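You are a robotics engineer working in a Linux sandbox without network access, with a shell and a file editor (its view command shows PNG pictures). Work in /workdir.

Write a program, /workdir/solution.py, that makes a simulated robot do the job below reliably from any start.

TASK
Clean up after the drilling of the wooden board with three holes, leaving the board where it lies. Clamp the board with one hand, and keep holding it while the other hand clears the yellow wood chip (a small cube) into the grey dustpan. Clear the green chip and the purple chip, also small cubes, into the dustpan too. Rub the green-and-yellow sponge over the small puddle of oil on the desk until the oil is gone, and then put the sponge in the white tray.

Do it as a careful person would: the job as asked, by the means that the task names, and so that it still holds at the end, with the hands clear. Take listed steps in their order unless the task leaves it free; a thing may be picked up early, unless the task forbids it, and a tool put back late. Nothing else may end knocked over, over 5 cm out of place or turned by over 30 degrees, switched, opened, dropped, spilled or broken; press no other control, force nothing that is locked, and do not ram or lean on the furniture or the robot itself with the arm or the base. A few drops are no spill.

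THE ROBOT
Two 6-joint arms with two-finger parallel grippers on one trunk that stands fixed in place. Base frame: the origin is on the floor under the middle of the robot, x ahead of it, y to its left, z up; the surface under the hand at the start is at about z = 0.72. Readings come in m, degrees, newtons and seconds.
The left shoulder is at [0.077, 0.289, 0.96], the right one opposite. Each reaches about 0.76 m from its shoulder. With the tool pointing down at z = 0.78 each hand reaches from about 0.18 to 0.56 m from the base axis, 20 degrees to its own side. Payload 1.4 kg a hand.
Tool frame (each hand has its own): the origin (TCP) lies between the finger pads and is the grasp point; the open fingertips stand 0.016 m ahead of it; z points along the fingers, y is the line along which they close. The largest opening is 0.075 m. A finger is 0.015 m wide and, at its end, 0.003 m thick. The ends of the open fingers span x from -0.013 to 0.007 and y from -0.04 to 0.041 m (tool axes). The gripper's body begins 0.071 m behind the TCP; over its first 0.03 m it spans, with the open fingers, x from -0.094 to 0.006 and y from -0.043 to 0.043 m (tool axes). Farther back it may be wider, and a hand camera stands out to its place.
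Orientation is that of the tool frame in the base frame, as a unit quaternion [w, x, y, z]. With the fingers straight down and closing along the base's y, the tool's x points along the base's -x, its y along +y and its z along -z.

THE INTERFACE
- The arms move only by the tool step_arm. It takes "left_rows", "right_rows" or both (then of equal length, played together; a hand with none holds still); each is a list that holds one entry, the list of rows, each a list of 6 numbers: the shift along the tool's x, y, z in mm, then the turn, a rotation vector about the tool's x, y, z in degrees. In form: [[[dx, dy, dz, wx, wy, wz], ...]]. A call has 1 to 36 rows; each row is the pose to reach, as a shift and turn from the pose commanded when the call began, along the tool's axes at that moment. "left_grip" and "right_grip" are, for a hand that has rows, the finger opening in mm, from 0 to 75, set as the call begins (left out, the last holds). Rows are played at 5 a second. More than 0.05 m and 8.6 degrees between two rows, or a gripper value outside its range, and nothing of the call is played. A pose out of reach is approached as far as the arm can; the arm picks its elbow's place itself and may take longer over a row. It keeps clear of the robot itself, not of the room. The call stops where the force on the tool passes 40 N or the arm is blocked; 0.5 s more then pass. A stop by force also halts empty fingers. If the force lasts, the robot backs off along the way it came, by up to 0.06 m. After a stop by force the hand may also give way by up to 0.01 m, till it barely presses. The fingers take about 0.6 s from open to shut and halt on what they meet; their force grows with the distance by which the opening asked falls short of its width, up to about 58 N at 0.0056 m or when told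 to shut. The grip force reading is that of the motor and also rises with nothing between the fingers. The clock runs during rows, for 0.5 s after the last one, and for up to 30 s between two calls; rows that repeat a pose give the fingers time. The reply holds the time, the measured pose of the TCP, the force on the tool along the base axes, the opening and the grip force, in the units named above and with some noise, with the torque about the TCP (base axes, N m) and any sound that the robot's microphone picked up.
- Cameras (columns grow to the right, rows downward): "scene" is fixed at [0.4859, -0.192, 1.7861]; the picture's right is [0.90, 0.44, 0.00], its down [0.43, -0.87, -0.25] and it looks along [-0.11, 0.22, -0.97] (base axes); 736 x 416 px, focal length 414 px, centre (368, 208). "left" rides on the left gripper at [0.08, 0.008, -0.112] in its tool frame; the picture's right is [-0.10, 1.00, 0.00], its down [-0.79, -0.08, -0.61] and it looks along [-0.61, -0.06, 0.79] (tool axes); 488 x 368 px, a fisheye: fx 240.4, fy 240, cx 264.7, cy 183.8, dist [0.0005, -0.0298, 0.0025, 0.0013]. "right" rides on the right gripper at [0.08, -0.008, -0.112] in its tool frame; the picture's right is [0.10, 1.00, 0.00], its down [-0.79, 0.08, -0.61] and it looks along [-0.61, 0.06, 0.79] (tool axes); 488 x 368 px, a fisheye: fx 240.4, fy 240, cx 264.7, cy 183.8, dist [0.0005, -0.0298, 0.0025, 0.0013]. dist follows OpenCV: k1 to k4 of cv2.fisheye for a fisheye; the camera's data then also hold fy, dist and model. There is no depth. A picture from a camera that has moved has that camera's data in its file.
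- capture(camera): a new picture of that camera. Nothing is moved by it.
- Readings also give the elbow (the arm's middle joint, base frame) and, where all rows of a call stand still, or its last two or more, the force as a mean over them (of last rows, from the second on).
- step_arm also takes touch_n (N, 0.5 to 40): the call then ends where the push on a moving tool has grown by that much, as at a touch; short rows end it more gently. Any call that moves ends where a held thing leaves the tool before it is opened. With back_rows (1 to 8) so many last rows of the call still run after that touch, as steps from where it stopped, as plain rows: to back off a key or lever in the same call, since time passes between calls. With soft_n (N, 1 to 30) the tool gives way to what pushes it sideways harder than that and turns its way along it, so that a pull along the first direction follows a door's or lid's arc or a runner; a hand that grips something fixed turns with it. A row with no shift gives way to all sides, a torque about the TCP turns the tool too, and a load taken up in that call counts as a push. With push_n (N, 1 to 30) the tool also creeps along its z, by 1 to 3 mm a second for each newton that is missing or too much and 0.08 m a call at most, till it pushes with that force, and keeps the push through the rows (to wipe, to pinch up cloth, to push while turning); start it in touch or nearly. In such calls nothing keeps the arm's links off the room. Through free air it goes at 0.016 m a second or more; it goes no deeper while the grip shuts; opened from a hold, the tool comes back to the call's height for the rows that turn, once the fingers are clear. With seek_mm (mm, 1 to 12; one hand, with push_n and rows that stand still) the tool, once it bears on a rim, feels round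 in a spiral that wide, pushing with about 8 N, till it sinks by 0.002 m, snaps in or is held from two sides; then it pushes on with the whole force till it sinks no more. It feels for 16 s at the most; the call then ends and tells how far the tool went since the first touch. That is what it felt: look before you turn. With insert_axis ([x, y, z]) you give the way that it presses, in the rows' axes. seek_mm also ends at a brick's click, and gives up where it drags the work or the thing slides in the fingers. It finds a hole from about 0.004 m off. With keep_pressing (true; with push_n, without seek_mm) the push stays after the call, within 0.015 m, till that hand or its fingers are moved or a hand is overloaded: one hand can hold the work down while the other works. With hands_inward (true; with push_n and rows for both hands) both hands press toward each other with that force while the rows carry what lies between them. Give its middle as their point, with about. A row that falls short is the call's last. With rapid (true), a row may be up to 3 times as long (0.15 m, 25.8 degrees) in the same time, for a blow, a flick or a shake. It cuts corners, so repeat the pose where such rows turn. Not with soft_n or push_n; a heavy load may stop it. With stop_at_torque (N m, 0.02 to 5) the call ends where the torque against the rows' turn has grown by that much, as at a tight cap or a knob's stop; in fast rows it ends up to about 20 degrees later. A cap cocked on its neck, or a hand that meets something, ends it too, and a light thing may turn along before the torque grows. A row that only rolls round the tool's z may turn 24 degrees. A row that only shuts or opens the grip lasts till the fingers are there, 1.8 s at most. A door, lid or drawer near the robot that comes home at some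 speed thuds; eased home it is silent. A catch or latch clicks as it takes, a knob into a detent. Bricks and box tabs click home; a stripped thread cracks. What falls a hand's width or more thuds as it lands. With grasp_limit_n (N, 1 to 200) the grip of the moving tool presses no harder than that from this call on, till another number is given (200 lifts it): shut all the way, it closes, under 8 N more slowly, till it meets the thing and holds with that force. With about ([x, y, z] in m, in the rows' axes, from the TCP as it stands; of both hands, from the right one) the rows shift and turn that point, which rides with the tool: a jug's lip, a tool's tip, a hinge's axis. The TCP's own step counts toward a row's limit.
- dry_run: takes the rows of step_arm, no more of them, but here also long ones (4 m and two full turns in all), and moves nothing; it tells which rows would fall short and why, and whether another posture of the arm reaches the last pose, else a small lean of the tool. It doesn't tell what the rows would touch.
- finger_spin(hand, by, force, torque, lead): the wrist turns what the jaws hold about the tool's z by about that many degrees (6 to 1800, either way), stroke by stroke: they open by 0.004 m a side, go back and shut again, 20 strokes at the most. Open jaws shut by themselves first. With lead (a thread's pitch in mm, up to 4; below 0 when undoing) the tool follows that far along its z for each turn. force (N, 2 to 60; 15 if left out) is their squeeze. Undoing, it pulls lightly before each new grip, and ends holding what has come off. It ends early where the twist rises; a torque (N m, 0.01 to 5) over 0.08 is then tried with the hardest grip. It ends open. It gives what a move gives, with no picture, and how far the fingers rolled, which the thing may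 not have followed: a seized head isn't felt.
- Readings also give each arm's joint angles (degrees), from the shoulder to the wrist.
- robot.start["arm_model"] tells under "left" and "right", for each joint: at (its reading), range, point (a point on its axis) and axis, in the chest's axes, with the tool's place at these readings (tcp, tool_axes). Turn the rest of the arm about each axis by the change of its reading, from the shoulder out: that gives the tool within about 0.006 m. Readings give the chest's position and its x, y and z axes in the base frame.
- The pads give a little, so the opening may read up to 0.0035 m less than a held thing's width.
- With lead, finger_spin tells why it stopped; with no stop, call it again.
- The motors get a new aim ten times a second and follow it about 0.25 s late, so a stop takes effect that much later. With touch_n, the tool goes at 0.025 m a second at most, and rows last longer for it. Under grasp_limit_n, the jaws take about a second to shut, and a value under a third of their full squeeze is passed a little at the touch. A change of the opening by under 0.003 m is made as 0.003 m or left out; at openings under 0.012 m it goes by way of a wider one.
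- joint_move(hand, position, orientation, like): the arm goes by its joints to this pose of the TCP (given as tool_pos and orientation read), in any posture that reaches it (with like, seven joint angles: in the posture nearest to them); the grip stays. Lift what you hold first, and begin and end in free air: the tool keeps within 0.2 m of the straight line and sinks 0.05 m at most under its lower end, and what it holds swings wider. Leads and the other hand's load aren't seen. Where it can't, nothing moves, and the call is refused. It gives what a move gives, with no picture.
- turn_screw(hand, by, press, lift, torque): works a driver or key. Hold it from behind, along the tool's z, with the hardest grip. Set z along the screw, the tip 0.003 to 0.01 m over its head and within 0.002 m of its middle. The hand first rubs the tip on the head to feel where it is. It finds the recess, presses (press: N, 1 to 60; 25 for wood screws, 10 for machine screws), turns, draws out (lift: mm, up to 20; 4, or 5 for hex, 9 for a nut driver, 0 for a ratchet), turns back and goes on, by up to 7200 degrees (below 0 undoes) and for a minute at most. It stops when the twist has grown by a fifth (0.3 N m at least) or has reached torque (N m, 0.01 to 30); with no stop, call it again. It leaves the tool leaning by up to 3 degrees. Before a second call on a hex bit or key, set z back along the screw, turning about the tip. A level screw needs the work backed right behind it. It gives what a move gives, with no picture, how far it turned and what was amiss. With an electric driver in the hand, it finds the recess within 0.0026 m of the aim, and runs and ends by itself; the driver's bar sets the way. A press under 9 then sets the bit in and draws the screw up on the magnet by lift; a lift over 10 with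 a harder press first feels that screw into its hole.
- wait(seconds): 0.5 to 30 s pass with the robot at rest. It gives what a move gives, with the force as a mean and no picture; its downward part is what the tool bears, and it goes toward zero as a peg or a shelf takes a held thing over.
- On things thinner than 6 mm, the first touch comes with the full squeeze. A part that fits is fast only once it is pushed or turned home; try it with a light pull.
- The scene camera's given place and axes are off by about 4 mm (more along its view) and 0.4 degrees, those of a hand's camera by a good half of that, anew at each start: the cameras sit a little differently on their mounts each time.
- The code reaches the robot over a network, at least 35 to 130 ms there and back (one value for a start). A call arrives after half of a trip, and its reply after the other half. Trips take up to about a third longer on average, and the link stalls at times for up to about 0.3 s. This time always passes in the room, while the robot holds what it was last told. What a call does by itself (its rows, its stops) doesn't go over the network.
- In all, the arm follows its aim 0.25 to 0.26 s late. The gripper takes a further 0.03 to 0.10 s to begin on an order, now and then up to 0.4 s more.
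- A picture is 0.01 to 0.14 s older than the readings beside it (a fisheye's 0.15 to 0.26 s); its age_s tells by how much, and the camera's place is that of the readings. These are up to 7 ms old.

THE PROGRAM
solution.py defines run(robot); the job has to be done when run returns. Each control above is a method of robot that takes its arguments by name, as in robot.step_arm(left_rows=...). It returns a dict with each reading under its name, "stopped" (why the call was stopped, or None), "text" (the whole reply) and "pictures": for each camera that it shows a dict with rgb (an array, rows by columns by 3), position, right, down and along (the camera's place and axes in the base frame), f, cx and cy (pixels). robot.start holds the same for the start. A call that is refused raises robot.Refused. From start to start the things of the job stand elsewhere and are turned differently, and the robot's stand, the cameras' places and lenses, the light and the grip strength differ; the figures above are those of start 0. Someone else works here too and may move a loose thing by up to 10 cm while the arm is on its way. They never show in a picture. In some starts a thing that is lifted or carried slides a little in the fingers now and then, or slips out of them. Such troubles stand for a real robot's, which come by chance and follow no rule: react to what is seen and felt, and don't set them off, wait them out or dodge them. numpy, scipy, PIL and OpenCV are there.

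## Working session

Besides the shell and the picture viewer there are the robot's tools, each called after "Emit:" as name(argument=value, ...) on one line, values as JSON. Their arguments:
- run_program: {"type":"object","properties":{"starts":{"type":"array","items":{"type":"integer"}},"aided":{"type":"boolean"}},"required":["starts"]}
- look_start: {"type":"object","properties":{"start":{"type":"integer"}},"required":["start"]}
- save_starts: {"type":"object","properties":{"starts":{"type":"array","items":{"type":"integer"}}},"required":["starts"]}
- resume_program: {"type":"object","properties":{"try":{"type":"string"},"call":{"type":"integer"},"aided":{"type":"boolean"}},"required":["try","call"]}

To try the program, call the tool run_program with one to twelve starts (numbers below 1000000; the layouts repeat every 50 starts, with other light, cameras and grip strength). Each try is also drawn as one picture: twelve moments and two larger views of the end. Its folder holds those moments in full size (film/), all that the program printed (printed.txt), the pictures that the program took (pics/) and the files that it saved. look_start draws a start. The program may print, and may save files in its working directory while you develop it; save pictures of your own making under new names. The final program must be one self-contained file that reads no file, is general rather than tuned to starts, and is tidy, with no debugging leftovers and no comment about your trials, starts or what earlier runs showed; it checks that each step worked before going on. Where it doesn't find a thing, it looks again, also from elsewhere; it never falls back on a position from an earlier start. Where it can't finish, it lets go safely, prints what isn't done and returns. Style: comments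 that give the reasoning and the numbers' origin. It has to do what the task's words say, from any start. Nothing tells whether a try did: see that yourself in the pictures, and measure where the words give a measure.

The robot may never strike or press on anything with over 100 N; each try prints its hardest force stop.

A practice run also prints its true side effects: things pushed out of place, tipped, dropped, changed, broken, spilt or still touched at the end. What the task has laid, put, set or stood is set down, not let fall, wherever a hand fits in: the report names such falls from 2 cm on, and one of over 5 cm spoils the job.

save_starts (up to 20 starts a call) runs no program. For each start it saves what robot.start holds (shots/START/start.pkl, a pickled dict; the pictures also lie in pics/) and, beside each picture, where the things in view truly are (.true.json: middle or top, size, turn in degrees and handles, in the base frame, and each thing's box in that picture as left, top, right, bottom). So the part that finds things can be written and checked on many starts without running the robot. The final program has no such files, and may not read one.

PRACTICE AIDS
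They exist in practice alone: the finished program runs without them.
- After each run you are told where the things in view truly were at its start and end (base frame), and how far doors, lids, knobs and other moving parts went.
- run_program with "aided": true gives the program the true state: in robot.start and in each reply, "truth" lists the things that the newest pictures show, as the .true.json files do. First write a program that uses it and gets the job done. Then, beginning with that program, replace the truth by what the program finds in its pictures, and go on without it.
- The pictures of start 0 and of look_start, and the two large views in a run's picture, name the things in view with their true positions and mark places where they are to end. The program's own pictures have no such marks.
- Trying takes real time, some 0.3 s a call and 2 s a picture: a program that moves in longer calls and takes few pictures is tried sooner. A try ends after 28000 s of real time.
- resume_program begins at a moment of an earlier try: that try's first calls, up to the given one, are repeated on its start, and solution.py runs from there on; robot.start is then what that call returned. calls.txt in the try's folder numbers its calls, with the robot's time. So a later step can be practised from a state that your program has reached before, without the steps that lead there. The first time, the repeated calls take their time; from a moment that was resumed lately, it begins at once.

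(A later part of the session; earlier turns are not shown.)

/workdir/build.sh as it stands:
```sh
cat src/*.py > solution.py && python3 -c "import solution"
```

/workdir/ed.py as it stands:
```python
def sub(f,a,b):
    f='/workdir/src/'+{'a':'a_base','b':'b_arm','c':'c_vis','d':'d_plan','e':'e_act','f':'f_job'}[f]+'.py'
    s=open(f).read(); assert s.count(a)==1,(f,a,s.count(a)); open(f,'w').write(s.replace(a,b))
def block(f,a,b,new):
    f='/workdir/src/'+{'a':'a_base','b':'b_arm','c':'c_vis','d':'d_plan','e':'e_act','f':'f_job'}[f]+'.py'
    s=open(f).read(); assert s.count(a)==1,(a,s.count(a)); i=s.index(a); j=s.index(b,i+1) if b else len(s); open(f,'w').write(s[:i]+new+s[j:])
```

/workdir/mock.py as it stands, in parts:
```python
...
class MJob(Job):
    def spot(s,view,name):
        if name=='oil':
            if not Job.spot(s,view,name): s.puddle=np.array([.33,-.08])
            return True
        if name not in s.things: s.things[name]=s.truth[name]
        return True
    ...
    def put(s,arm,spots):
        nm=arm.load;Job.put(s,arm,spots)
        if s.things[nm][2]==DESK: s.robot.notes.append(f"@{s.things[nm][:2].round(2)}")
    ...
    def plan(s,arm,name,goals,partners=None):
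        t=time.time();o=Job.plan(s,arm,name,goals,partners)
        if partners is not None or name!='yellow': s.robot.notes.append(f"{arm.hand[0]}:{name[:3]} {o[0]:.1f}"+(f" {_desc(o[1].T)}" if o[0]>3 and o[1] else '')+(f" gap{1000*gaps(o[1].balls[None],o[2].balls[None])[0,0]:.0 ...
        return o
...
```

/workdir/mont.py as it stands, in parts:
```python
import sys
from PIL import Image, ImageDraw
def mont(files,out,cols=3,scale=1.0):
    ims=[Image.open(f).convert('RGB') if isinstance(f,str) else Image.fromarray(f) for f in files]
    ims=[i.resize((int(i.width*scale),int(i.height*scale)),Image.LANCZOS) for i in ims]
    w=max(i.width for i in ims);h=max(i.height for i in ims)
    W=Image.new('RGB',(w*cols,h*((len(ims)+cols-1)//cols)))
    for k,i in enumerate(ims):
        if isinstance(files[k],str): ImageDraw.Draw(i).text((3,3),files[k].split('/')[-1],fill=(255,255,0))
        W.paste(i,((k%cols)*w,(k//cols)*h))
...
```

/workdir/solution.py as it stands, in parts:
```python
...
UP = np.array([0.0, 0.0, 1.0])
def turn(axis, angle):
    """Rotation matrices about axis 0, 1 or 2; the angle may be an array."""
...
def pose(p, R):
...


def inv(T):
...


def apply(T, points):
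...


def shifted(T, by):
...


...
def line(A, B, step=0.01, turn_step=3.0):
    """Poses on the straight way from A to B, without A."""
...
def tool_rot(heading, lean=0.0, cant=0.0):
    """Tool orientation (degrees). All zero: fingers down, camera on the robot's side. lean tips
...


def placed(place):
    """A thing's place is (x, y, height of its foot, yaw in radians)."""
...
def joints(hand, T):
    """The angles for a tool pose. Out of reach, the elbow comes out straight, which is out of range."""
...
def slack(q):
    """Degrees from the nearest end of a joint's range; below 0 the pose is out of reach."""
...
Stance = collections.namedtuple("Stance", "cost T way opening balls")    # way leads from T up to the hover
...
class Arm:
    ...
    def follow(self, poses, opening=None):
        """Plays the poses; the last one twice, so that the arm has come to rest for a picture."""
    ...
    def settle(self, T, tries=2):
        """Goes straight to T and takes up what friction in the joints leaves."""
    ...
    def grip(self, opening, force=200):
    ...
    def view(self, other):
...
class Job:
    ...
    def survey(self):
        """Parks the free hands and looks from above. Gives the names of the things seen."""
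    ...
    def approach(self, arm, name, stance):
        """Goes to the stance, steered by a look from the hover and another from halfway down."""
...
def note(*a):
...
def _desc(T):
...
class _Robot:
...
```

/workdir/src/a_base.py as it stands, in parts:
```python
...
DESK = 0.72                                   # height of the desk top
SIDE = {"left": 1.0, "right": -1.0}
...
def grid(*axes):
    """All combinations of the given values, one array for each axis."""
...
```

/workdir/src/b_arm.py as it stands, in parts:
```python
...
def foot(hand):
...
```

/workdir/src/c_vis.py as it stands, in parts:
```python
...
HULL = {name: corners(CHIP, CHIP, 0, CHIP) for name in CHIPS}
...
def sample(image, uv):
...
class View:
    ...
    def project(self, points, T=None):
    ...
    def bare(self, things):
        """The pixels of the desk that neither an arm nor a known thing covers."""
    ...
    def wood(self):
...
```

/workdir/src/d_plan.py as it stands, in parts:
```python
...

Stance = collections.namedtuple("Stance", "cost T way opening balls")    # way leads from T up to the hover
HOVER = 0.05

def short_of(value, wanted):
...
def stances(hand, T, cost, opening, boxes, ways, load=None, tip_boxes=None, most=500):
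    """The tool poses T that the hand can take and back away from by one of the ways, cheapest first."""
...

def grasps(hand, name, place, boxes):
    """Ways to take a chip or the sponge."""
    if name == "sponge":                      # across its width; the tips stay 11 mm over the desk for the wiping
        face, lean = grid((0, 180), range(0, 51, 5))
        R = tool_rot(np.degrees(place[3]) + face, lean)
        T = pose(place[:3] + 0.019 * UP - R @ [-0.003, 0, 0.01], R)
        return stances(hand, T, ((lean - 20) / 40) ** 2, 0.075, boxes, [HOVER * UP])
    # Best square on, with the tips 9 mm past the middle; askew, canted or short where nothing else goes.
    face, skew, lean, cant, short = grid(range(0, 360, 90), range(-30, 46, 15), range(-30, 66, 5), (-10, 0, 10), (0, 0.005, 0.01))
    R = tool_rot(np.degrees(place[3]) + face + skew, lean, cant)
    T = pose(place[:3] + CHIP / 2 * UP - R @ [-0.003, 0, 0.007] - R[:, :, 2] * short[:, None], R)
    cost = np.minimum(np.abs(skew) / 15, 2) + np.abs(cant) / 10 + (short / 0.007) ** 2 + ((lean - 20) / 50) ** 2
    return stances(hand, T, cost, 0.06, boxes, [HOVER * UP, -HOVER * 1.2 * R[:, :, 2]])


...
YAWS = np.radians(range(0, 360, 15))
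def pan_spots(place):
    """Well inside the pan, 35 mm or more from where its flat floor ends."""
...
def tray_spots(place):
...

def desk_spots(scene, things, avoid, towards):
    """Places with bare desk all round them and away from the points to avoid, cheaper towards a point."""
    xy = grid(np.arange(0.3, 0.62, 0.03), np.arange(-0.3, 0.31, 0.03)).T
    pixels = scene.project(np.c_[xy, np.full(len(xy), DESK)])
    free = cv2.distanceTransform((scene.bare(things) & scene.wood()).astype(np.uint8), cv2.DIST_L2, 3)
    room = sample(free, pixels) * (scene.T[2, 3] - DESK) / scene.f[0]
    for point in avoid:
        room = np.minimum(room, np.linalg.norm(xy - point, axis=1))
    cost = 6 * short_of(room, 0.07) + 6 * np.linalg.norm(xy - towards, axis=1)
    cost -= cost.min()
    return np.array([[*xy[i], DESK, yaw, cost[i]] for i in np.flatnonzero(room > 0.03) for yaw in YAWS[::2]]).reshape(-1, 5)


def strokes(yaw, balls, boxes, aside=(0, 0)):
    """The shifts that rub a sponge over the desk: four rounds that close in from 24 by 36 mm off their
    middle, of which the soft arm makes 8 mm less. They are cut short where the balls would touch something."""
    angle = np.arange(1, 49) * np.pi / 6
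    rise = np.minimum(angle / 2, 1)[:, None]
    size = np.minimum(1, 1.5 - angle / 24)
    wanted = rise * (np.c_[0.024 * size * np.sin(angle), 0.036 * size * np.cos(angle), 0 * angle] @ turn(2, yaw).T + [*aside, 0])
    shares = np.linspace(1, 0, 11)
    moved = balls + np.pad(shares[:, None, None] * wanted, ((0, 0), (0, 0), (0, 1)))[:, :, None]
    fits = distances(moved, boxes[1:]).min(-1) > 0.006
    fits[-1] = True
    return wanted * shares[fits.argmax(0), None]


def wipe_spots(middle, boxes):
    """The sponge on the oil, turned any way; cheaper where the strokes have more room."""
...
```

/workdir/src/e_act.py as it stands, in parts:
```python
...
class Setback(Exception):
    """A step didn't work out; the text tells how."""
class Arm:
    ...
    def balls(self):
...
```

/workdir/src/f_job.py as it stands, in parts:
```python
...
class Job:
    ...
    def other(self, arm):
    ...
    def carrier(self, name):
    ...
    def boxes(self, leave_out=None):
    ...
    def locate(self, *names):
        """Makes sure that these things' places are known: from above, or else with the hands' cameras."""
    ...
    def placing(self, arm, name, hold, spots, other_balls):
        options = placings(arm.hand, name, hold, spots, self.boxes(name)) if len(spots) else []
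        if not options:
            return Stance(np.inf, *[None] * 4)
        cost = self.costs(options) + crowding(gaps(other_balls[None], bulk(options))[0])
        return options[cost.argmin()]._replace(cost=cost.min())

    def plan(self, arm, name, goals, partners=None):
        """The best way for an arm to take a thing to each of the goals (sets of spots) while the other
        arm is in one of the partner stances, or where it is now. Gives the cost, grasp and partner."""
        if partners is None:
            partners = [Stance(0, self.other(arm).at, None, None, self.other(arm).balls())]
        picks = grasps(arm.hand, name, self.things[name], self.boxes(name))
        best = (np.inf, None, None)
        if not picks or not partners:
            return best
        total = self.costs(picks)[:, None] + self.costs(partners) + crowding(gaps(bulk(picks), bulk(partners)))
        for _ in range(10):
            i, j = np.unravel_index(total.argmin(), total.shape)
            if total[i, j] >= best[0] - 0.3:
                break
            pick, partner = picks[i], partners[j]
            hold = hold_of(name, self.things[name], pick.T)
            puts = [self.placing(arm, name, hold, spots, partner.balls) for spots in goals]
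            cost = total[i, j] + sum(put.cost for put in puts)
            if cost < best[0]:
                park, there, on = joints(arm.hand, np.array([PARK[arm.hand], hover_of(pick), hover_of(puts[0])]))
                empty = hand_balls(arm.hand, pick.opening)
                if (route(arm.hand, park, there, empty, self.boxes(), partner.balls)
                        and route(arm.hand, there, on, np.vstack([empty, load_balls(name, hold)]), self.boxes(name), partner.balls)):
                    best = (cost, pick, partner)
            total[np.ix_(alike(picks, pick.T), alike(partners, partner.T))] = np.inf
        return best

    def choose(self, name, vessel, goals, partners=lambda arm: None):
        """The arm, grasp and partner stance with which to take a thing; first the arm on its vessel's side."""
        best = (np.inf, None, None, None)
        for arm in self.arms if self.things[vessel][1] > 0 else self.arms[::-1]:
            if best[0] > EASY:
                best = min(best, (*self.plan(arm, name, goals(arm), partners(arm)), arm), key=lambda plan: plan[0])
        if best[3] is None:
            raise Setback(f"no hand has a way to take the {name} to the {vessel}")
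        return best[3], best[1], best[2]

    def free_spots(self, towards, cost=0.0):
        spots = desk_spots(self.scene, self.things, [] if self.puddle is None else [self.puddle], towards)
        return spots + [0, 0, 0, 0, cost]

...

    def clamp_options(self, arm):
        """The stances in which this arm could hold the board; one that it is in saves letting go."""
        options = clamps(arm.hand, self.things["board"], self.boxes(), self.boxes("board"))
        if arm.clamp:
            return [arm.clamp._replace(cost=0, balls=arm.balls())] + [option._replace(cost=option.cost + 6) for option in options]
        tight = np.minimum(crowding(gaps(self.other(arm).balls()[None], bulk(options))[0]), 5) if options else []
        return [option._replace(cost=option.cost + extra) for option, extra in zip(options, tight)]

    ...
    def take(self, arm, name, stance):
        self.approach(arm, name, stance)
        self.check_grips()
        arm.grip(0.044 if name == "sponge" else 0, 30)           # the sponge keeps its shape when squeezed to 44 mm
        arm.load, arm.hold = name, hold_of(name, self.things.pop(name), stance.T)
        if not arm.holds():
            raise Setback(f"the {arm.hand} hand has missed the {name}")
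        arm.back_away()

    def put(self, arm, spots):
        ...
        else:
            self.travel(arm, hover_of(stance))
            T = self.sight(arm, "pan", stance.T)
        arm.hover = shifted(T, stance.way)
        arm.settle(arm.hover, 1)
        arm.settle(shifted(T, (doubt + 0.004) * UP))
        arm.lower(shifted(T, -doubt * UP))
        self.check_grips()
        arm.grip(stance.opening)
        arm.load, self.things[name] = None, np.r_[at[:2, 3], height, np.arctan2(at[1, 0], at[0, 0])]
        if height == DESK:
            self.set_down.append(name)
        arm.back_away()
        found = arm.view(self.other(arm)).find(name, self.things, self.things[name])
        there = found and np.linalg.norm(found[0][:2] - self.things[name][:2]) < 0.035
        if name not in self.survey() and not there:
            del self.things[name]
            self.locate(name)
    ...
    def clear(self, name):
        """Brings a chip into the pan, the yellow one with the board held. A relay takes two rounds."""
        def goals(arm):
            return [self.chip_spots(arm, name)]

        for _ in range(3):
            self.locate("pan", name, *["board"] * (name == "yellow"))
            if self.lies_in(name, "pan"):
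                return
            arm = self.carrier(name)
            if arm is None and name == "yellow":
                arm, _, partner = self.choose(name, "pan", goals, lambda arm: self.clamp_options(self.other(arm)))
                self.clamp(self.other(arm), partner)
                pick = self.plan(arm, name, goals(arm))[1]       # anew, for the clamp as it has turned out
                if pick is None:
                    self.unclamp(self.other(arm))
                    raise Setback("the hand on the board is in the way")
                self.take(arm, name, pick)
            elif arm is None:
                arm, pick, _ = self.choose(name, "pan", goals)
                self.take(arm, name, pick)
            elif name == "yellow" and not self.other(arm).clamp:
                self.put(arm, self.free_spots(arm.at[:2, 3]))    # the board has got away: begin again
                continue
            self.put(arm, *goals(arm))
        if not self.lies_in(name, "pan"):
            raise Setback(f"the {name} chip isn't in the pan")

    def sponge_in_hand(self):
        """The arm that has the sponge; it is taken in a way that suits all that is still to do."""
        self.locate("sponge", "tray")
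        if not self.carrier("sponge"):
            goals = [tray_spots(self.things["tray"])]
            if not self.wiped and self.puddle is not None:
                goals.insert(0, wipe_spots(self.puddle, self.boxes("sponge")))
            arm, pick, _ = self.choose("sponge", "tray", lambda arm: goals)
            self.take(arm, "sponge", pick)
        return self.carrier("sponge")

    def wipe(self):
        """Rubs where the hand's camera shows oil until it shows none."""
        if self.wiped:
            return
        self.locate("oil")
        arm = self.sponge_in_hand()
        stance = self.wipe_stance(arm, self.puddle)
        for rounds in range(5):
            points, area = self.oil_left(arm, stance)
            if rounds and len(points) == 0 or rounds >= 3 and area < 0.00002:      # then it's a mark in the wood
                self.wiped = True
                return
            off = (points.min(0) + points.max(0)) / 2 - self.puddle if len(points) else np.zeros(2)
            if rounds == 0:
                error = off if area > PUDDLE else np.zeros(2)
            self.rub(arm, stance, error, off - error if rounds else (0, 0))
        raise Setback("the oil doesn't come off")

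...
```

View /workdir/v/a.png

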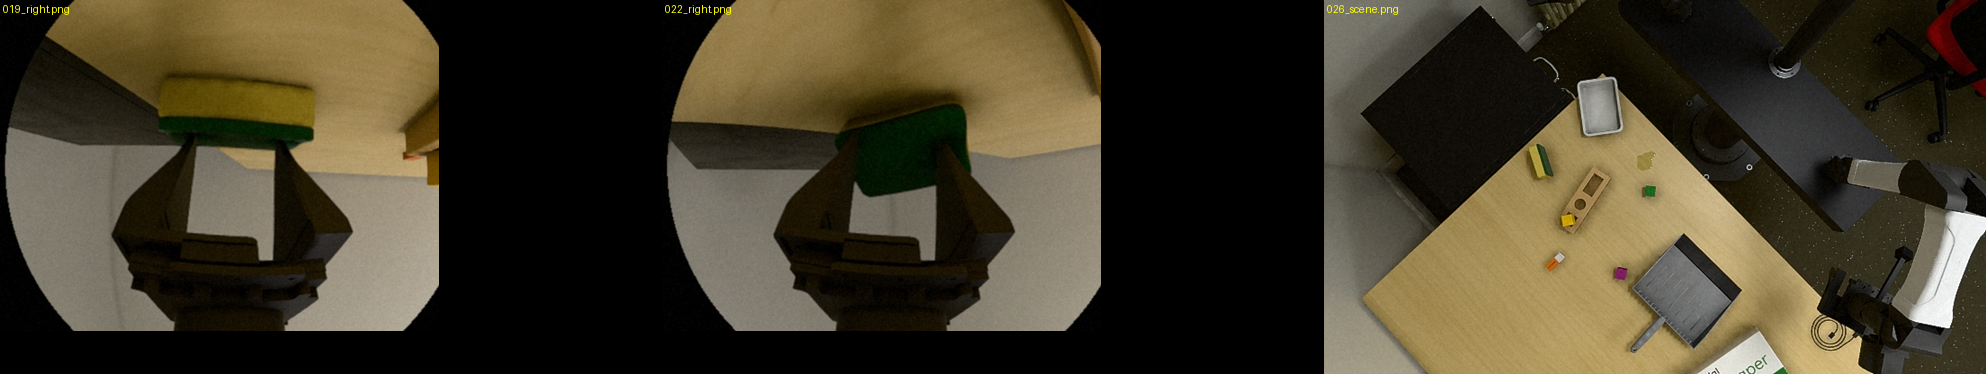

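```bash
cd /workdir; cat > exp6.py <<'E'

def run(robot):
    self = Job(_Robot(robot)); self.survey()
    arm = self.arms[1]; place = self.things["sponge"]
    best = None
    for sx in (1, -1):
        for sy in (1, -1):
            corner = apply(placed(place), [0.045 * sx, 0.03 * sy, 0])
            d = turn(2, place[3]) @ [-sx, -sy, 0] / np.sqrt(2)
            R = tool_rot(np.degrees(np.arctan2(d[1], d[0])), 40)
            T = pose(corner + 0.024 * d + 0.007 * UP - R @ [0.006, 0, 0.016], R)
            s = slack(joints("right", T)); note(sx, sy, s, _desc(T))
            if best is None or s > best[0]: best = (s, T)
    T = best[1]
    self.approach(arm, "sponge", Stance(0, T, 0.05 * UP, 0.075, None))
    arm.view(self.arms[0])
    arm.grip(0.02, 30)
    arm.view(self.arms[0])
    low = arm.at
    arm.follow(line(arm.aim, shifted(arm.aim, 0.05 * UP)))
    arm.view(self.arms[0])
    M = placed(place + [-0.08, 0.02, 0, -np.sign(np.sin(2 * place[3])) * 0.7]) @ inv(placed(place))
    arm.follow(line(arm.aim, M @ arm.aim))
    arm.view(self.arms[0])
    arm.settle(shifted(M @ low, 0.003 * UP))
    arm.grip(0.075)
    arm.view(self.arms[0])
    arm.hover = shifted(arm.aim, 0.06 * UP)
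    self.survey()
E
cat src/*.py exp6.py > solution.py
```

```text
(no output)
```

Emit:
run_program(starts=[22])

```text
start 22: the program ran to its end; ended at 39 s after 25 calls; force stops 0; side effects: none; picture: runs/014_start22/film.png
truly, at the start (base frame, m): fitting board middle [0.613, -0.123, 0.733], turned 103.0 degrees; yellow block middle [0.681, -0.108, 0.761], turned 148.0 degrees; dustpan top [0.596, 0.278, 0.725], turned -178.0 degrees; green block middle [0.452, -0.005, 0.735], turned -50.0 degrees; purple block middle [0.681, 0.11, 0.735], turned -56.0 degrees; sponge middle [0.668, -0.294, 0.736]; tray top [0.385, -0.29, 0.724], turned 54.0 degrees; sorting tray middle [0.385, -0.29, 0.736], turned 54.0 degrees; dustpan middle [0.634, 0.279, 0.752], turned -178.0 degrees
truly, at the end (base frame, m): fitting board middle [0.613, -0.123, 0.733], turned 103.0 degrees; yellow block middle [0.681, -0.108, 0.761], turned 148.0 degrees; dustpan top [0.596, 0.278, 0.725], turned -178.0 degrees; green block middle [0.452, -0.005, 0.735], turned -50.0 degrees; purple block middle [0.681, 0.11, 0.735], turned -56.0 degrees; sponge middle [0.6, -0.274, 0.736]; tray top [0.385, -0.29, 0.724], turned 54.0 degrees; USB cable middle [0.361, 0.66, 0.722]; sorting tray middle [0.385, -0.29, 0.736], turned 54.0 degrees; USB cable connector middle [0.366, 0.669, 0.723], turned 0.0 degrees; USB cable connector middle [0.307, 0.718, 0.723], turned 180.0 degrees; dustpan middle [0.634, 0.279, 0.752], turned -178.0 degrees
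truly, parts that move: top black filing cabinet drawer slides from 0 (shut) to 415 (open) mm: 0 at the start, 0 to 0 on the way, 0 at the end
```

```bash
cd /workdir && tail -n 16 runs/014_start22/log.txt | cut -c1-150; python3 mont.py v/a.png 3 0.7 $(ls runs/014_start22/pics/*_right.png | tail -5) $(ls runs/014_start22/pics/*_scene.png | tail -1)
```

```text
arrived sponge
  [12] capture right
  [13] 23.1 r n1 at [ 0.645 -0.323  0.729] e [4.  0.3 7.3] 0.9 F [-2. -1.  1.] o 19.2 g 9.4 ['grasp_limit_n'] stopped in row 1 (right hand): the held 
  [14] capture right
  [15] 25.1 r n7 at [ 0.642 -0.322  0.767] e [ -3.9   0.9 -12.4] 1.3 F [ 0.  0. -2.] o 19.2 g 9.1  
  [16] capture right
  [17] 28.7 r n15 at [ 0.555 -0.282  0.773] e [-2.5 -0.5 -6.4] 1.2 F [ 5. -0. -2.] o 19.2 g 8.6  
  [18] capture right
  [19] 30.4 r n5 at [ 0.56  -0.282  0.744] e [-0.5 -1.4  5.1] 0.8 F [-1. -1.  2.] o 19.2 g 8.8  
  [20] 31.3 r n2 at [ 0.559 -0.281  0.732] e [ 0.4 -1.1  5.2] 0.4 F [-1. -1.  1.] o 19.2 g 8.9  
  [21] 32.5 r n1 at [ 0.559 -0.281  0.732] e [ 0.5 -0.7  5. ] 0.4 F [-1. -1.  2.] o 74.9 g 0.0 ['grasp_limit_n'] 
  [22] capture right
  [23] 34.7 r n8 at [ 0.555 -0.281  0.778] e [-3.6 -0.9 -8.5] 1.1 F [ 3. -1. -3.] o 74.9 g 0.0  
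  [24] 38.9 r n18 at [ 0.27  -0.47   0.977] e [-0.2 -0.5 -2.8] 0.9 F [-0.  2. -1.] o 74.9 g 0.0  
  [25] capture scene
survey boa(0.618 -0.130 0.720 102) pan(0.601 0.272 0.720 181) tra(0.387 -0.295 0.720 54) spo(0.603 -0.281 0.720 40) yel(0.685 -0.115 0.746 56) gre(0.4
```

View /workdir/v/a.png

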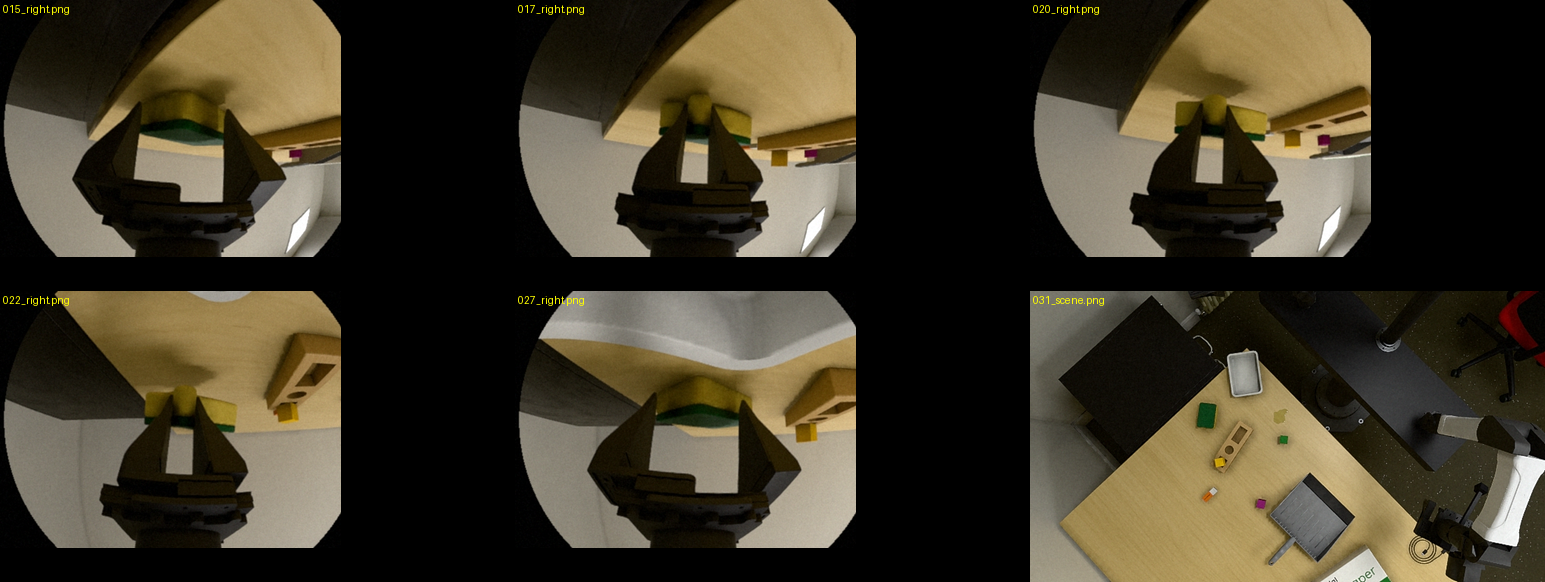

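```bash
cd /workdir && grep -h "the held" runs/014_start22/log.txt | cut -c100-; python3 - <<'E'
from ed import *
sub('d','''Stance = collections.namedtuple("Stance", "cost T way opening balls")    # way leads from T up to the hover
''','''# way leads from T up to the hover; the fingers come with the one opening and close to shut.
Stance = collections.namedtuple("Stance", "cost T way opening balls shut", defaults=[None] * 4 + [0.0])
ACROSS, BY_CORNER = 0.044, 0.02               # the openings at which the sponge is held with 6 to 9 N
''')
block('d','def grasps(hand','    # Best square on','''def sponge_grasps(hand, place, boxes):
    """Across its width, with the tips 11 mm over the desk for the wiping. Lying crosswise far off, it can
    only be taken by a corner, to be laid down nearer; dragged by its top, it would roll over."""
    face, lean = grid((0, 180), range(0, 51, 5))
    R = tool_rot(np.degrees(place[3]) + face, lean)
    T = pose(place[:3] + 0.019 * UP - R @ [-0.003, 0, 0.01], R)
    across = stances(hand, T, ((lean - 20) / 40) ** 2, 0.075, boxes, [HOVER * UP])
    x, y, lean = grid((1, -1), (1, -1), range(20, 51, 5))
    R = tool_rot(np.degrees(place[3] + np.arctan2(-y, -x)), lean)
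    T = pose(apply(placed(place), np.c_[0.028 * x, 0.013 * y, 0 * x + 0.007]) - R @ [0.006, 0, 0.016], R)    # 24 mm in
    by_corner = stances(hand, T, 4 + ((lean - 35) / 30) ** 2, 0.075, boxes, [HOVER * UP])
    return [s._replace(shut=ACROSS) for s in across] + [s._replace(shut=BY_CORNER) for s in by_corner]


def grasps(hand, name, place, boxes):
    """Ways to take a chip or the sponge."""
    if name == "sponge":
        return sponge_grasps(hand, place, boxes)
''')
block('d','def desk_spots(','def strokes(','''def desk_spots(name, scene, things, puddle, towards):
    """Places with bare, dry desk all round them, the cheaper the nearer to a point."""
    xy = grid(np.arange(0.3, 0.62, 0.03), np.arange(-0.3, 0.31, 0.03)).T
    free = cv2.distanceTransform((scene.bare(things) & scene.wood()).astype(np.uint8), cv2.DIST_L2, 3)
    room = sample(free, scene.project(np.c_[xy, np.full(len(xy), DESK)])) * (scene.T[2, 3] - DESK) / scene.f[0]
    if puddle is not None:
        room = np.minimum(room, np.linalg.norm(xy - puddle, axis=1) - 0.03)
    room -= np.linalg.norm(HULL[name][:, :2], axis=1).max()
    cost = 4 * short_of(room, 0.04) + 6 * np.linalg.norm(xy - towards, axis=1)
    return np.array([[*xy[i], DESK, yaw, cost[i]] for i in np.flatnonzero(room > 0) for yaw in YAWS[::2]]).reshape(-1, 5)


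''')
sub('f','return Stance(np.inf, *[None] * 4)','return Stance(np.inf)')
sub('f','[Stance(0, self.other(arm).at, None, None, self.other(arm).balls())]','[Stance(0, self.other(arm).at, balls=self.other(arm).balls())]')
sub('f','''to each of the goals (sets of spots) while the other
        arm is in one of the partner stances, or where it is now. Gives the cost, grasp and partner."""''','''to each of goals(arm, shut), which are sets of spots, while
        the other arm is in one of the partner stances, or where it is now. Gives cost, grasp and partner."""''')
sub('f','for _ in range(10):\n            i, j','for _ in range(14):\n            i, j')
sub('f','for spots in goals]','for spots in goals(arm, pick.shut)]')
sub('f','self.plan(arm, name, goals(arm), partners(arm))','self.plan(arm, name, goals, partners(arm))')
block('f','    def free_spots(','    def clamp_options','''    def free_spots(self, name, towards):
        return desk_spots(name, self.scene, self.things, self.puddle, towards)

    def chip_spots(self, arm, name):
        """In the pan or, if only the other hand gets there, on the desk for that hand to take it on.
        With the yellow chip the hands then have to change over at the board, so that is a last resort."""
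        pan = self.things["pan"]
        if SIDE[arm.hand] * pan[1] > 0:
            return pan_spots(pan)
        relay = self.free_spots(name, (0.4, -0.1 * SIDE[arm.hand]))
        relay[:, 4] += (11 if name == "yellow" else 1.5) + 10 * self.set_down.count(name)
        return np.vstack([pan_spots(pan), relay])

    def sponge_spots(self, arm, shut):
        """What the sponge is still to be taken to. Held by a corner, it is first laid lengthwise before the arm."""
        if shut == BY_CORNER:
            spots = self.free_spots("sponge", (0.48, 0.2 * SIDE[arm.hand]))
            x, y = (spots[:, :2] - foot(arm.hand)[:2]).T
            spots[:, 4] += 4 * np.sin(spots[:, 3] - np.arctan2(y, x)) ** 2 + 10 * self.set_down.count("sponge")
            return [spots]
        oil = [] if self.wiped or self.puddle is None else [wipe_spots(self.puddle, self.boxes("sponge"))]
        return oil + [tray_spots(self.things["tray"])]

''')
sub('f','''        arm.grip(0.044 if name == "sponge" else 0, 30)           # the sponge keeps its shape when squeezed to 44 mm
''','''        arm.grip(stance.shut, 30)
''')
sub('f','''        arm.grip(stance.opening)
        arm.load, self''','''        arm.grip(arm.spread if height == DESK else stance.opening)
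        arm.load, self''')
sub('f','''        def goals(arm):
''','''        def goals(arm, shut):
''')
sub('f','pick = self.plan(arm, name, goals(arm))[1] ','pick = self.plan(arm, name, goals)[1]      ')
sub('f','self.put(arm, self.free_spots(arm.at[:2, 3]))    # the board','self.put(arm, self.free_spots(name, arm.at[:2, 3]))      # the board')
sub('f','self.put(arm, self.free_spots(arm.at[:2, 3]))','self.put(arm, self.free_spots(arm.load, arm.at[:2, 3]))')
sub('f','self.put(arm, *goals(arm))','self.put(arm, self.chip_spots(arm, name))')
block('f','    def sponge_in_hand','    def wipe(self)','''    def sponge_in_hand(self):
        """The arm that holds the sponge across its width, after taking it if need be."""
        for _ in range(3):
            self.locate("sponge", "tray")
            arm = self.carrier("sponge")
            if arm is None:
                arm, pick, _ = self.choose("sponge", "tray", self.sponge_spots)
                self.take(arm, "sponge", pick)
            if arm.opening > (ACROSS + BY_CORNER) / 2:
                return arm
            self.put(arm, *self.sponge_spots(arm, BY_CORNER))
        raise Setback("the sponge can't be taken across its width")

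''')
E
sed -i 's/s.puddle=np.array(\[.33,-.08\])/s.puddle=apply(placed(s.truth["tray"]*[1,1,1,0]),[0,.2,0])[:2]/' mock.py
export OMP_NUM_THREADS=1 OPENBLAS_NUM_THREADS=1; (python3 mock.py $(seq 0 2 49) > v/m1.txt 2>&1 &  python3 mock.py $(seq 1 2 49) > v/m2.txt 2>&1; wait); cat v/m1.txt v/m2.txt | sort -n | grep -E "Setb|reach|spo inf|spo [3-9]|spo [0-9][0-9]|Error|@" | sed -E 's/\| [lr]:[a-z]{3} [0-2]\.[0-9] //g' | cut -c1-260
```

```text
_limit_n'] stopped in row 1 (right hand): the held thing left the tool; the commanded pose is now the measured one
6 l:yel 9.2 h-47 l60 gap17 | r:yel 14.4 h+28 l40 gap58 | r:spo 4.0 h-1 l5 | ok  8s
9 l:yel 0.7 gap58 | r:spo 3.0 h+47 l5 | ok  4s
12 l:yel 9.7 h-84 l55 gap18 | r:yel 14.3 h+81 l40 gap57 | l:pur 4.5 h-32 l50 | r:pur 4.1 h+13 l40 | @[0.6  0.03] | ok ['purple'] 6s
15 l:yel 0.7 gap59 | r:spo inf | l:spo inf | Setback: no hand has a way to take the sponge to the tray | r:spo inf | l:spo inf | Setback: no hand has a way to take the sponge to the tray | r:spo inf | l:spo inf | Setback: no hand has a way to take the sponge t
19 l:yel 1.1 gap57 | l:pur 4.5 h-20 l50 | @[0.39 0.12] | ok ['purple'] 3s
22 l:yel 12.4 h-47 l65 gap41 | r:yel 16.8 h+58 l55 gap36 | l:pur 3.5 h+19 l50 | r:spo 5.4 h+32 l35 | l:spo inf | @[ 0.57 -0.27] | ok ['sponge'] 3s
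25 l:yel 7.7 h-39 l60 gap31 | r:yel inf | l:pur 5.0 h-2 l50 | @[0.42 0.09] | r:spo 5.4 h+33 l35 | l:spo inf | @[ 0.48 -0.06] | ok ['purple', 'sponge'] 3s
29 l:yel 1.0 gap52 | r:spo 5.6 h-38 l35 | l:spo inf | @[ 0.51 -0.15] | ok ['sponge'] 4s
30 l:yel inf | r:yel 13.8 h+47 l40 gap58 | @[ 0.42 -0.15] | l:yel 4.5 h-0 l50 gap47 | r:yel 24.8 h+30 l30 gap102 | l:pur inf | r:pur 3.5 h+36 l45 | @[0.42 0.09] | r:spo 6.5 h-40 l35 | l:spo inf | @[0.42 0.12] | r:spo 18.9 h+105 l50 | l:spo 15.0 h+15 l35 | @[0.
44 l:yel inf | r:yel 12.3 h+35 l45 gap58 | @[0.39 0.06] gap63 | l:pur 3.2 h-34 l35 | ok ['yellow'] 7s
49 l:yel 3.8 h-38 l55 gap37 | l:pur 7.5 h-24 l50 | r:pur 3.6 h+21 l35 | @[0.39 0.06] | ok ['purple'] 3s
```

```bash
cd /workdir && sh build.sh
```

```text
(no output)
```

Emit:
run_program(starts=[0,4,8,16])

```text
start 0: the program ran to its end; ended at 266 s after 150 calls; force stops 0; side effects: none; picture: runs/015_start0/film.png
truly, at the start (base frame, m): fitting board middle [0.551, -0.111, 0.733], turned 114.0 degrees; yellow block middle [0.615, -0.082, 0.761], turned 159.0 degrees; dustpan top [0.487, 0.274, 0.725], turned -8.0 degrees; green block middle [0.287, 0.014, 0.735], turned 118.0 degrees; purple block middle [0.643, 0.032, 0.735], turned 80.0 degrees; sponge middle [0.528, -0.28, 0.736]; tray top [0.348, -0.279, 0.724], turned 75.0 degrees; sorting tray middle [0.348, -0.279, 0.736], turned 75.0 degrees; dustpan middle [0.45, 0.279, 0.752], turned -8.0 degrees
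truly, at the end (base frame, m): fitting board middle [0.552, -0.112, 0.733], turned 115.0 degrees; yellow block middle [0.479, 0.277, 0.739], turned 150.0 degrees; dustpan top [0.487, 0.274, 0.725], turned -8.0 degrees; green block middle [0.476, 0.221, 0.739], turned 104.0 degrees; purple block middle [0.515, 0.335, 0.739], turned -179.0 degrees; sponge middle [0.366, -0.276, 0.74]; tray top [0.348, -0.279, 0.724], turned 75.0 degrees; USB cable middle [0.311, 0.66, 0.722]; sorting tray middle [0.348, -0.279, 0.736], turned 75.0 degrees; USB cable connector middle [0.316, 0.67, 0.723], turned 0.0 degrees; dustpan middle [0.45, 0.279, 0.752], turned -8.0 degrees; ream of paper middle [0.62, 0.57, 0.746], turned 170.0 degrees
truly, parts that move: top black filing cabinet drawer slides from 0 (shut) to 415 (open) mm: 0 at the start, 0 to 0 on the way, 0 at the end
The job is done.

start 4: the program ran to its end; ended at 235 s after 146 calls; force stops 0; side effects: none; picture: runs/015_start4/film.png
truly, at the start (base frame, m): fitting board middle [0.481, 0.057, 0.733], turned -81.0 degrees; yellow block middle [0.412, 0.046, 0.761], turned -36.0 degrees; dustpan top [0.548, 0.325, 0.725], turned 179.0 degrees; green block middle [0.269, 0.084, 0.735], turned -35.0 degrees; purple block middle [0.647, 0.106, 0.735], turned -110.0 degrees; sponge middle [0.542, -0.134, 0.736]; tray top [0.283, -0.216, 0.724], turned 84.0 degrees; sorting tray middle [0.283, -0.216, 0.736], turned 84.0 degrees; dustpan middle [0.586, 0.324, 0.752], turned 179.0 degrees
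truly, at the end (base frame, m): fitting board middle [0.475, 0.044, 0.733], turned -74.0 degrees; yellow block middle [0.546, 0.324, 0.739], turned 14.0 degrees; dustpan top [0.548, 0.325, 0.725], turned 179.0 degrees; green block middle [0.534, 0.26, 0.739], turned 86.0 degrees; purple block middle [0.54, 0.388, 0.739], turned -90.0 degrees; sponge middle [0.299, -0.214, 0.74]; tray top [0.283, -0.216, 0.724], turned 84.0 degrees; USB cable middle [0.261, 0.71, 0.722]; sorting tray middle [0.283, -0.216, 0.736], turned 84.0 degrees; USB cable connector middle [0.266, 0.72, 0.723], turned 0.0 degrees; dustpan middle [0.586, 0.324, 0.752], turned 179.0 degrees; USB cable connector middle [0.207, 0.768, 0.723], turned 180.0 degrees; ream of paper middle [0.57, 0.62, 0.746], turned 170.0 degrees
truly, parts that move: pedestal top drawer slides from 0 (shut) to 400 (open) mm: 0 at the start, 0 to 0 on the way, 0 at the end
Setback: the right arm was stopped: it fell short
The job is done.

start 8: the program ran to its end; ended at 303 s after 210 calls; force stops 0; side effects: none; picture: runs/015_start8/film.png
truly, at the start (base frame, m): fitting board middle [0.512, -0.035, 0.733], turned -134.0 degrees; yellow block middle [0.462, 0.014, 0.761], turned -89.0 degrees; dustpan top [0.441, 0.297, 0.725], turned -168.0 degrees; green block middle [0.274, 0.07, 0.735], turned 120.0 degrees; purple block middle [0.631, 0.11, 0.735], turned 31.0 degrees; sponge middle [0.418, -0.277, 0.736]; tray top [0.276, -0.191, 0.724], turned 0.0 degrees; sorting tray middle [0.276, -0.191, 0.736], turned 0.0 degrees; dustpan middle [0.478, 0.305, 0.752], turned -168.0 degrees
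truly, at the end (base frame, m): fitting board middle [0.511, -0.035, 0.733], turned -135.0 degrees; yellow block middle [0.439, 0.297, 0.739], turned 2.0 degrees; dustpan top [0.441, 0.297, 0.725], turned -168.0 degrees; green block middle [0.422, 0.358, 0.739], turned -163.0 degrees; purple block middle [0.45, 0.238, 0.739], turned -90.0 degrees; sponge middle [0.285, -0.198, 0.74]; tray top [0.276, -0.191, 0.724], turned 0.0 degrees; dustpan middle [0.478, 0.305, 0.752], turned -168.0 degrees; sorting tray middle [0.276, -0.191, 0.736], turned 0.0 degrees; ream of paper middle [0.57, 0.62, 0.746], turned 170.0 degrees
truly, parts that move: top black filing cabinet drawer slides from 0 (shut) to 415 (open) mm: 0 at the start, 0 to 0 on the way, 0 at the end; pedestal top drawer slides from 0 (shut) to 400 (open) mm: 0 at the start, 0 to 0 on the way, 0 at the end
Setback: the right arm was stopped: it fell short
Setback: the right arm was stopped: it fell short
Setback: the right arm was stopped: it fell short
Setback: the right arm was stopped: it fell short
Setback: the right arm was stopped: it fell short
Setback: the right arm was stopped: it fell short
Setback: the right arm was stopped: it fell short
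Setback: no hand has a way to take the sponge to the tray
Setback: no hand has a way to take the sponge to the tray
Setback: no hand has a way to take the sponge to the tray
Setback: no hand has a way to take the sponge to the tray
Setback: no hand has a way to take the sponge to the tray
Setback: no hand has a way to take the sponge to the tray
Setback: no hand has a way to take the sponge to the tray
Not done: the oil isn't wiped up.

start 16: the program ran to its end; ended at 269 s after 170 calls; force stops 0; side effects: none; picture: runs/015_start16/film.png
truly, at the start (base frame, m): fitting board middle [0.48, 0.01, 0.733], turned 180.0 degrees; yellow block middle [0.48, 0.08, 0.761], turned -135.0 degrees; dustpan top [0.48, 0.25, 0.725], turned 0.0 degrees; green block middle [0.396, 0.049, 0.735], turned -146.0 degrees; purple block middle [0.639, -0.033, 0.735], turned 95.0 degrees; sponge middle [0.487, -0.18, 0.736]; tray top [0.333, -0.181, 0.724], turned -23.0 degrees; sorting tray middle [0.333, -0.181, 0.736], turned -23.0 degrees; dustpan middle [0.442, 0.25, 0.752], turned 0.0 degrees
truly, at the end (base frame, m): fitting board middle [0.481, 0.011, 0.733], turned 179.0 degrees; yellow block middle [0.48, 0.255, 0.739], turned -166.0 degrees; dustpan top [0.48, 0.25, 0.725], turned 0.0 degrees; green block middle [0.48, 0.185, 0.739], turned 165.0 degrees; purple block middle [0.473, 0.317, 0.739], turned -14.0 degrees; sponge middle [0.327, -0.183, 0.74]; tray top [0.333, -0.181, 0.724], turned -23.0 degrees; USB cable middle [0.311, 0.71, 0.722]; USB cable connector middle [0.316, 0.72, 0.723], turned 0.0 degrees; dustpan middle [0.442, 0.25, 0.752], turned 0.0 degrees; sorting tray middle [0.333, -0.181, 0.736], turned -23.0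 degrees; USB cable connector middle [0.257, 0.768, 0.723], turned 180.0 degrees; ream of paper middle [0.62, 0.62, 0.746], turned 170.0 degrees
The job is done.
```

```bash
cd /workdir; sed -n 1,32p runs/015_start4/log.txt | cut -c1-190; echo ...; grep -n -A24 "plan right sponge" runs/015_start8/log.txt | head -42 | cut -c1-170
```

```text
  [1] 4.0 l n17 at [0.27  0.469 0.977] e [-0.2 -0.6 -3.1] 0.4 F [3. 3. 1.] o 74.9 g 0.0  
  [2] 7.7 r n16 at [ 0.271 -0.468  0.978] e [ 1.3  2.1 -1.9] 0.5 F [ 4. -2.  1.] o 74.9 g 0.0  
  [3] capture scene
survey boa(0.475 0.058 0.720 279) pan(0.541 0.324 0.720 180) tra(0.280 -0.215 0.720 84) spo(0.538 -0.132 0.720 14) yel(0.408 0.047 0.746 54) gre(0.265 0.084 0.720 56) pur(0.642 0.108 0.720 7
plan left yellow 1.6 1.5s pick 0.8 [0.402 0.051 0.764] h-36 l45 c0 partner 0.7 [0.561 0.046 0.752] h+54 l35 c0 gap 62
  [5] 17.9 r n34 at [0.56  0.045 0.807] e [-1.5 -0.9  5.1] 0.6 F [-11.  -8.   1.] o 53.1 g 0.1  
  [6] capture right
sight board [4.8 5.  0. ] -1.1 dz 0.4 tilt [-0.1 -0.7] share 0.83
  [7] 19.0 r n2 at [0.568 0.049 0.803] e [ 1.2 -0.4  6.5] 0.7 F [-3. -3.  2.] o 53.1 g 0.1  
  [8] 20.3 r n4 at [0.566 0.049 0.775] e [ 1.8 -0.3  8. ] 0.8 F [-5. -2.  1.] o 53.1 g 0.1  
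  [9] 21.3 r n2 at [0.566 0.05  0.773] e [1.8 0.4 7.6] 0.7 F [-6. -4.  0.] o 53.1 g 0.1  
  [10] capture right
sight board [4.3 4.7 0. ] -1.1 dz 0.2 tilt [-0.2 -0.8] share 0.99
  [11] 22.5 r n3 at [0.567 0.05  0.754] e [3.4 1.5 9.8] 0.8 F [ 1. -0.  1.] o 53.1 g 0.1  
  [12] 23.5 r n2 at [0.564 0.049 0.747] e [2.8 1.9 5.7] 0.9 F [2. 1. 2.] o 53.1 g 0.1  
  [13] 24.4 r n2 at [0.565 0.048 0.748] e [2.6 1.6 2.2] 1.0 F [-2. -2.  0.] o 53.1 g 0.1  
  [14] 25.4 r n2 at [0.563 0.048 0.75 ] e [0.9 0.5 0.6] 0.5 F [-2. -1.  0.] o 53.1 g 0.0  
arrived board
  [15] 27.7 r n1 at [0.561 0.047 0.749] e [-1.3 -0.   0.2] 0.4 F [5. 2. 1.] o 31.4 g 15.8 ['grasp_limit_n'] 
plan left yellow 1.6 0.2s pick 0.8 [0.402 0.051 0.764] h-36 l45 c0 partner 0.0 [0.561 0.047 0.749] h+53 l33 c1 gap 62
  [16] 33.0 l n22 at [0.371 0.076 0.809] e [3.6 0.1 2.3] 0.4 F [0. 0. 2.] o 60.2 g 0.1  
  [17] capture left
sight yellow [-14.9 -11.6   0. ] -12.3 dz -9.0 tilt [1.3 2.2] share 0.84
  [18] 34.9 l n6 at [0.352 0.067 0.81 ] e [ 1.7  1.9 -3. ] 1.1 F [ 3. -2. -2.] o 60.2 g 0.0  
  [19] 36.2 l n4 at [0.368 0.053 0.795] e [-3.3  2.9  0. ] 0.7 F [-2.  2.  2.] o 60.2 g 0.1  
  [20] 37.1 l n2 at [0.374 0.049 0.794] e [-2. -0.  2.] 0.4 F [-3.  1.  1.] o 60.2 g 0.0  
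  [21] capture left
sight yellow [  2.1 -22.3   0. ] 2.8 dz -1.9 tilt [0.6 0.3] share 0.87
  [22] 39.2 l n7 at [0.391 0.041 0.786] e [0.3 1.4 3.1] 0.3 F [-2.  3.  1.] o 60.2 g 0.0  
  [23] 40.3 l n2 at [0.389 0.04  0.785] e [1.  1.9 2.9] 0.6 F [-0.  2.  1.] o 60.2 g 0.1  
  [24] 41.6 l n4 at [0.401 0.029 0.765] e [-1.5  2.8  2.3] 0.3 F [-2.  2.  2.] o 60.2 g 0.1  
  [25] 42.7 l n2 at [0.404 0.028 0.766] e [-1.1  2.6  2.2] 0.4 F [-0.  1.  0.] o 60.2 g 0.1  
...
122:plan right sponge 1.5 0.2s pick 0.1 [ 0.412 -0.283  0.749] h+75 l5 c0 partner 0.0 [0.271 0.468 0.976] h+19 l-0 c-1 gap 516
123-  [104] 160.8 r n17 at [ 0.42  -0.281  0.81 ] e [ 7.7  1.8 11.5] 2.1 F [1. 0. 2.] o 74.9 g 0.1  
124-  [105] capture right
125-sight sponge [3.8 2.  0. ] -0.2 dz -1.7 tilt [ 0.3 -1.2] share 1.00
126-  [106] 162.0 r n3 at [ 0.415 -0.28   0.798] e [6.7 2.4 8.7] 2.0 F [-3. -1.  2.] o 74.9 g 0.0  
127-  [107] 163.4 r n4 at [ 0.42  -0.28   0.776] e [10.8  3.4 11.6] 2.1 F [0. 0. 3.] o 74.9 g 0.0  
128-  [108] 164.4 r n2 at [ 0.414 -0.281  0.771] e [9.  3.8 9.3] 2.0 F [ 0. -0. -0.] o 74.9 g 0.1  
129-  [109] capture right
130-sight sponge [ 4. -0.  0.] -0.5 dz -0.8 tilt [ 0.  -1.5] share 1.00
131-  [110] 165.4 r n2 at [ 0.414 -0.282  0.771] e [7.1 4.5 7.9] 2.0 F [-1.  0.  1.] o 74.9 g 0.1  
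132-  [111] 166.4 r n2 at [ 0.417 -0.284  0.774] e [7.9 4.  9.3] 1.8 F [-4.  0.  2.] o 74.9 g 0.1  
133-  [112] 167.6 r n3 at [ 0.419 -0.283  0.752] e [11.   4.  11.7] 1.7 F [0. 0. 2.] o 74.9 g 0.1  
134-  [113] 168.5 r n2 at [ 0.414 -0.284  0.748] e [9.2 3.7 9.7] 1.6 F [1. 1. 2.] o 74.9 g 0.0  
135-arrived sponge
136-  [115] 171.6 r n1 at [ 0.415 -0.284  0.747] e [9.8 3.7 9.3] 1.8 F [1. 0. 2.] o 43.2 g 7.0 ['grasp_limit_n'] stopped in row 1 (right hand): the held thing left the to
137-  [116] 173.6 r n7 at [ 0.412 -0.284  0.794] e [-3.6 -0.7 -5.7] 0.6 F [-1. -0. -2.] o 43.2 g 6.2  
138-  [117] 177.8 r n18 at [0.26  0.07  0.821] e [-0.  -0.5  2. ] 0.6 F [-2. -4.  0.] o 43.2 g 6.6  
139-  [118] capture right
140-oil 95 area 0 (array([-0.036, -0.039]), array([0.009, 0.017]))
141-  [119] 179.8 r n6 at [ 0.289 -0.03   0.815] e [-1.1 -0.5 -3.6] 0.7 F [ 5.  6. -3.] o 43.2 g 5.8  
142-  [120] 181.6 r n6 at [ 0.293 -0.026  0.764] e [1.7 2.5 4.1] 0.7 F [-1.  1.  0.] o 43.2 g 5.6  
143-  [121] 182.5 r n2 at [ 0.29  -0.03   0.756] e [1.2 1.9 3.6] 0.8 F [-1.  1.  2.] o 43.2 g 5.7  
144-  [122] 185.1 r n10 at [ 0.291 -0.028  0.748] e [ 2.2  3.2 -4.2] 1.0 F [-1. -1.  4.] o 43.2 g 6.7 ['push_n'] 
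145-  [123] 187.3 r n49 at [ 0.292 -0.044  0.747] e [  0.6 -31.9  -1.5] 4.0 F [3. 1. 2.] o 43.2 g 6.5  it fell short
146-## Setback: the right arm was stopped: it fell short
--
238:plan right sponge inf 0.0s None None
239-plan left sponge inf 0.0s None None
240-## Setback: no hand has a way to take the sponge to the tray
241-  [200] capture scene
242-survey boa(0.506 -0.037 0.720 225) pan(0.437 0.295 0.720 192) tra(0.270 -0.193 0.720 -0) yel(0.436 0.296 0.725 -3) gre(0.419 0.357 0.725 17) pur(0.447 0.236 0.725 -91
243:plan right sponge inf 0.0s None None
244-plan left sponge inf 0.0s None None
245-## Setback: no hand has a way to take the sponge to the tray
246-  [202] capture scene
247-survey boa(0.506 -0.037 0.720 225) pan(0.437 0.295 0.720 192) tra(0.270 -0.193 0.720 -0) yel(0.436 0.297 0.725 -1) gre(0.419 0.357 0.725 17) pur(0.447 0.236 0.725 -90
248:plan right sponge inf 0.0s None None
249-plan left sponge inf 0.0s None None
250-## Setback: no hand has a way to take the sponge to the tray
251-  [204] capture scene
252-survey boa(0.506 -0.037 0.720 225) pan(0.437 0.295 0.720 192) tra(0.270 -0.193 0.720 -0) yel(0.436 0.297 0.725 -1) gre(0.419 0.357 0.725 18) pur(0.447 0.236 0.725 -91
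253:plan right sponge inf 0.0s None None
```

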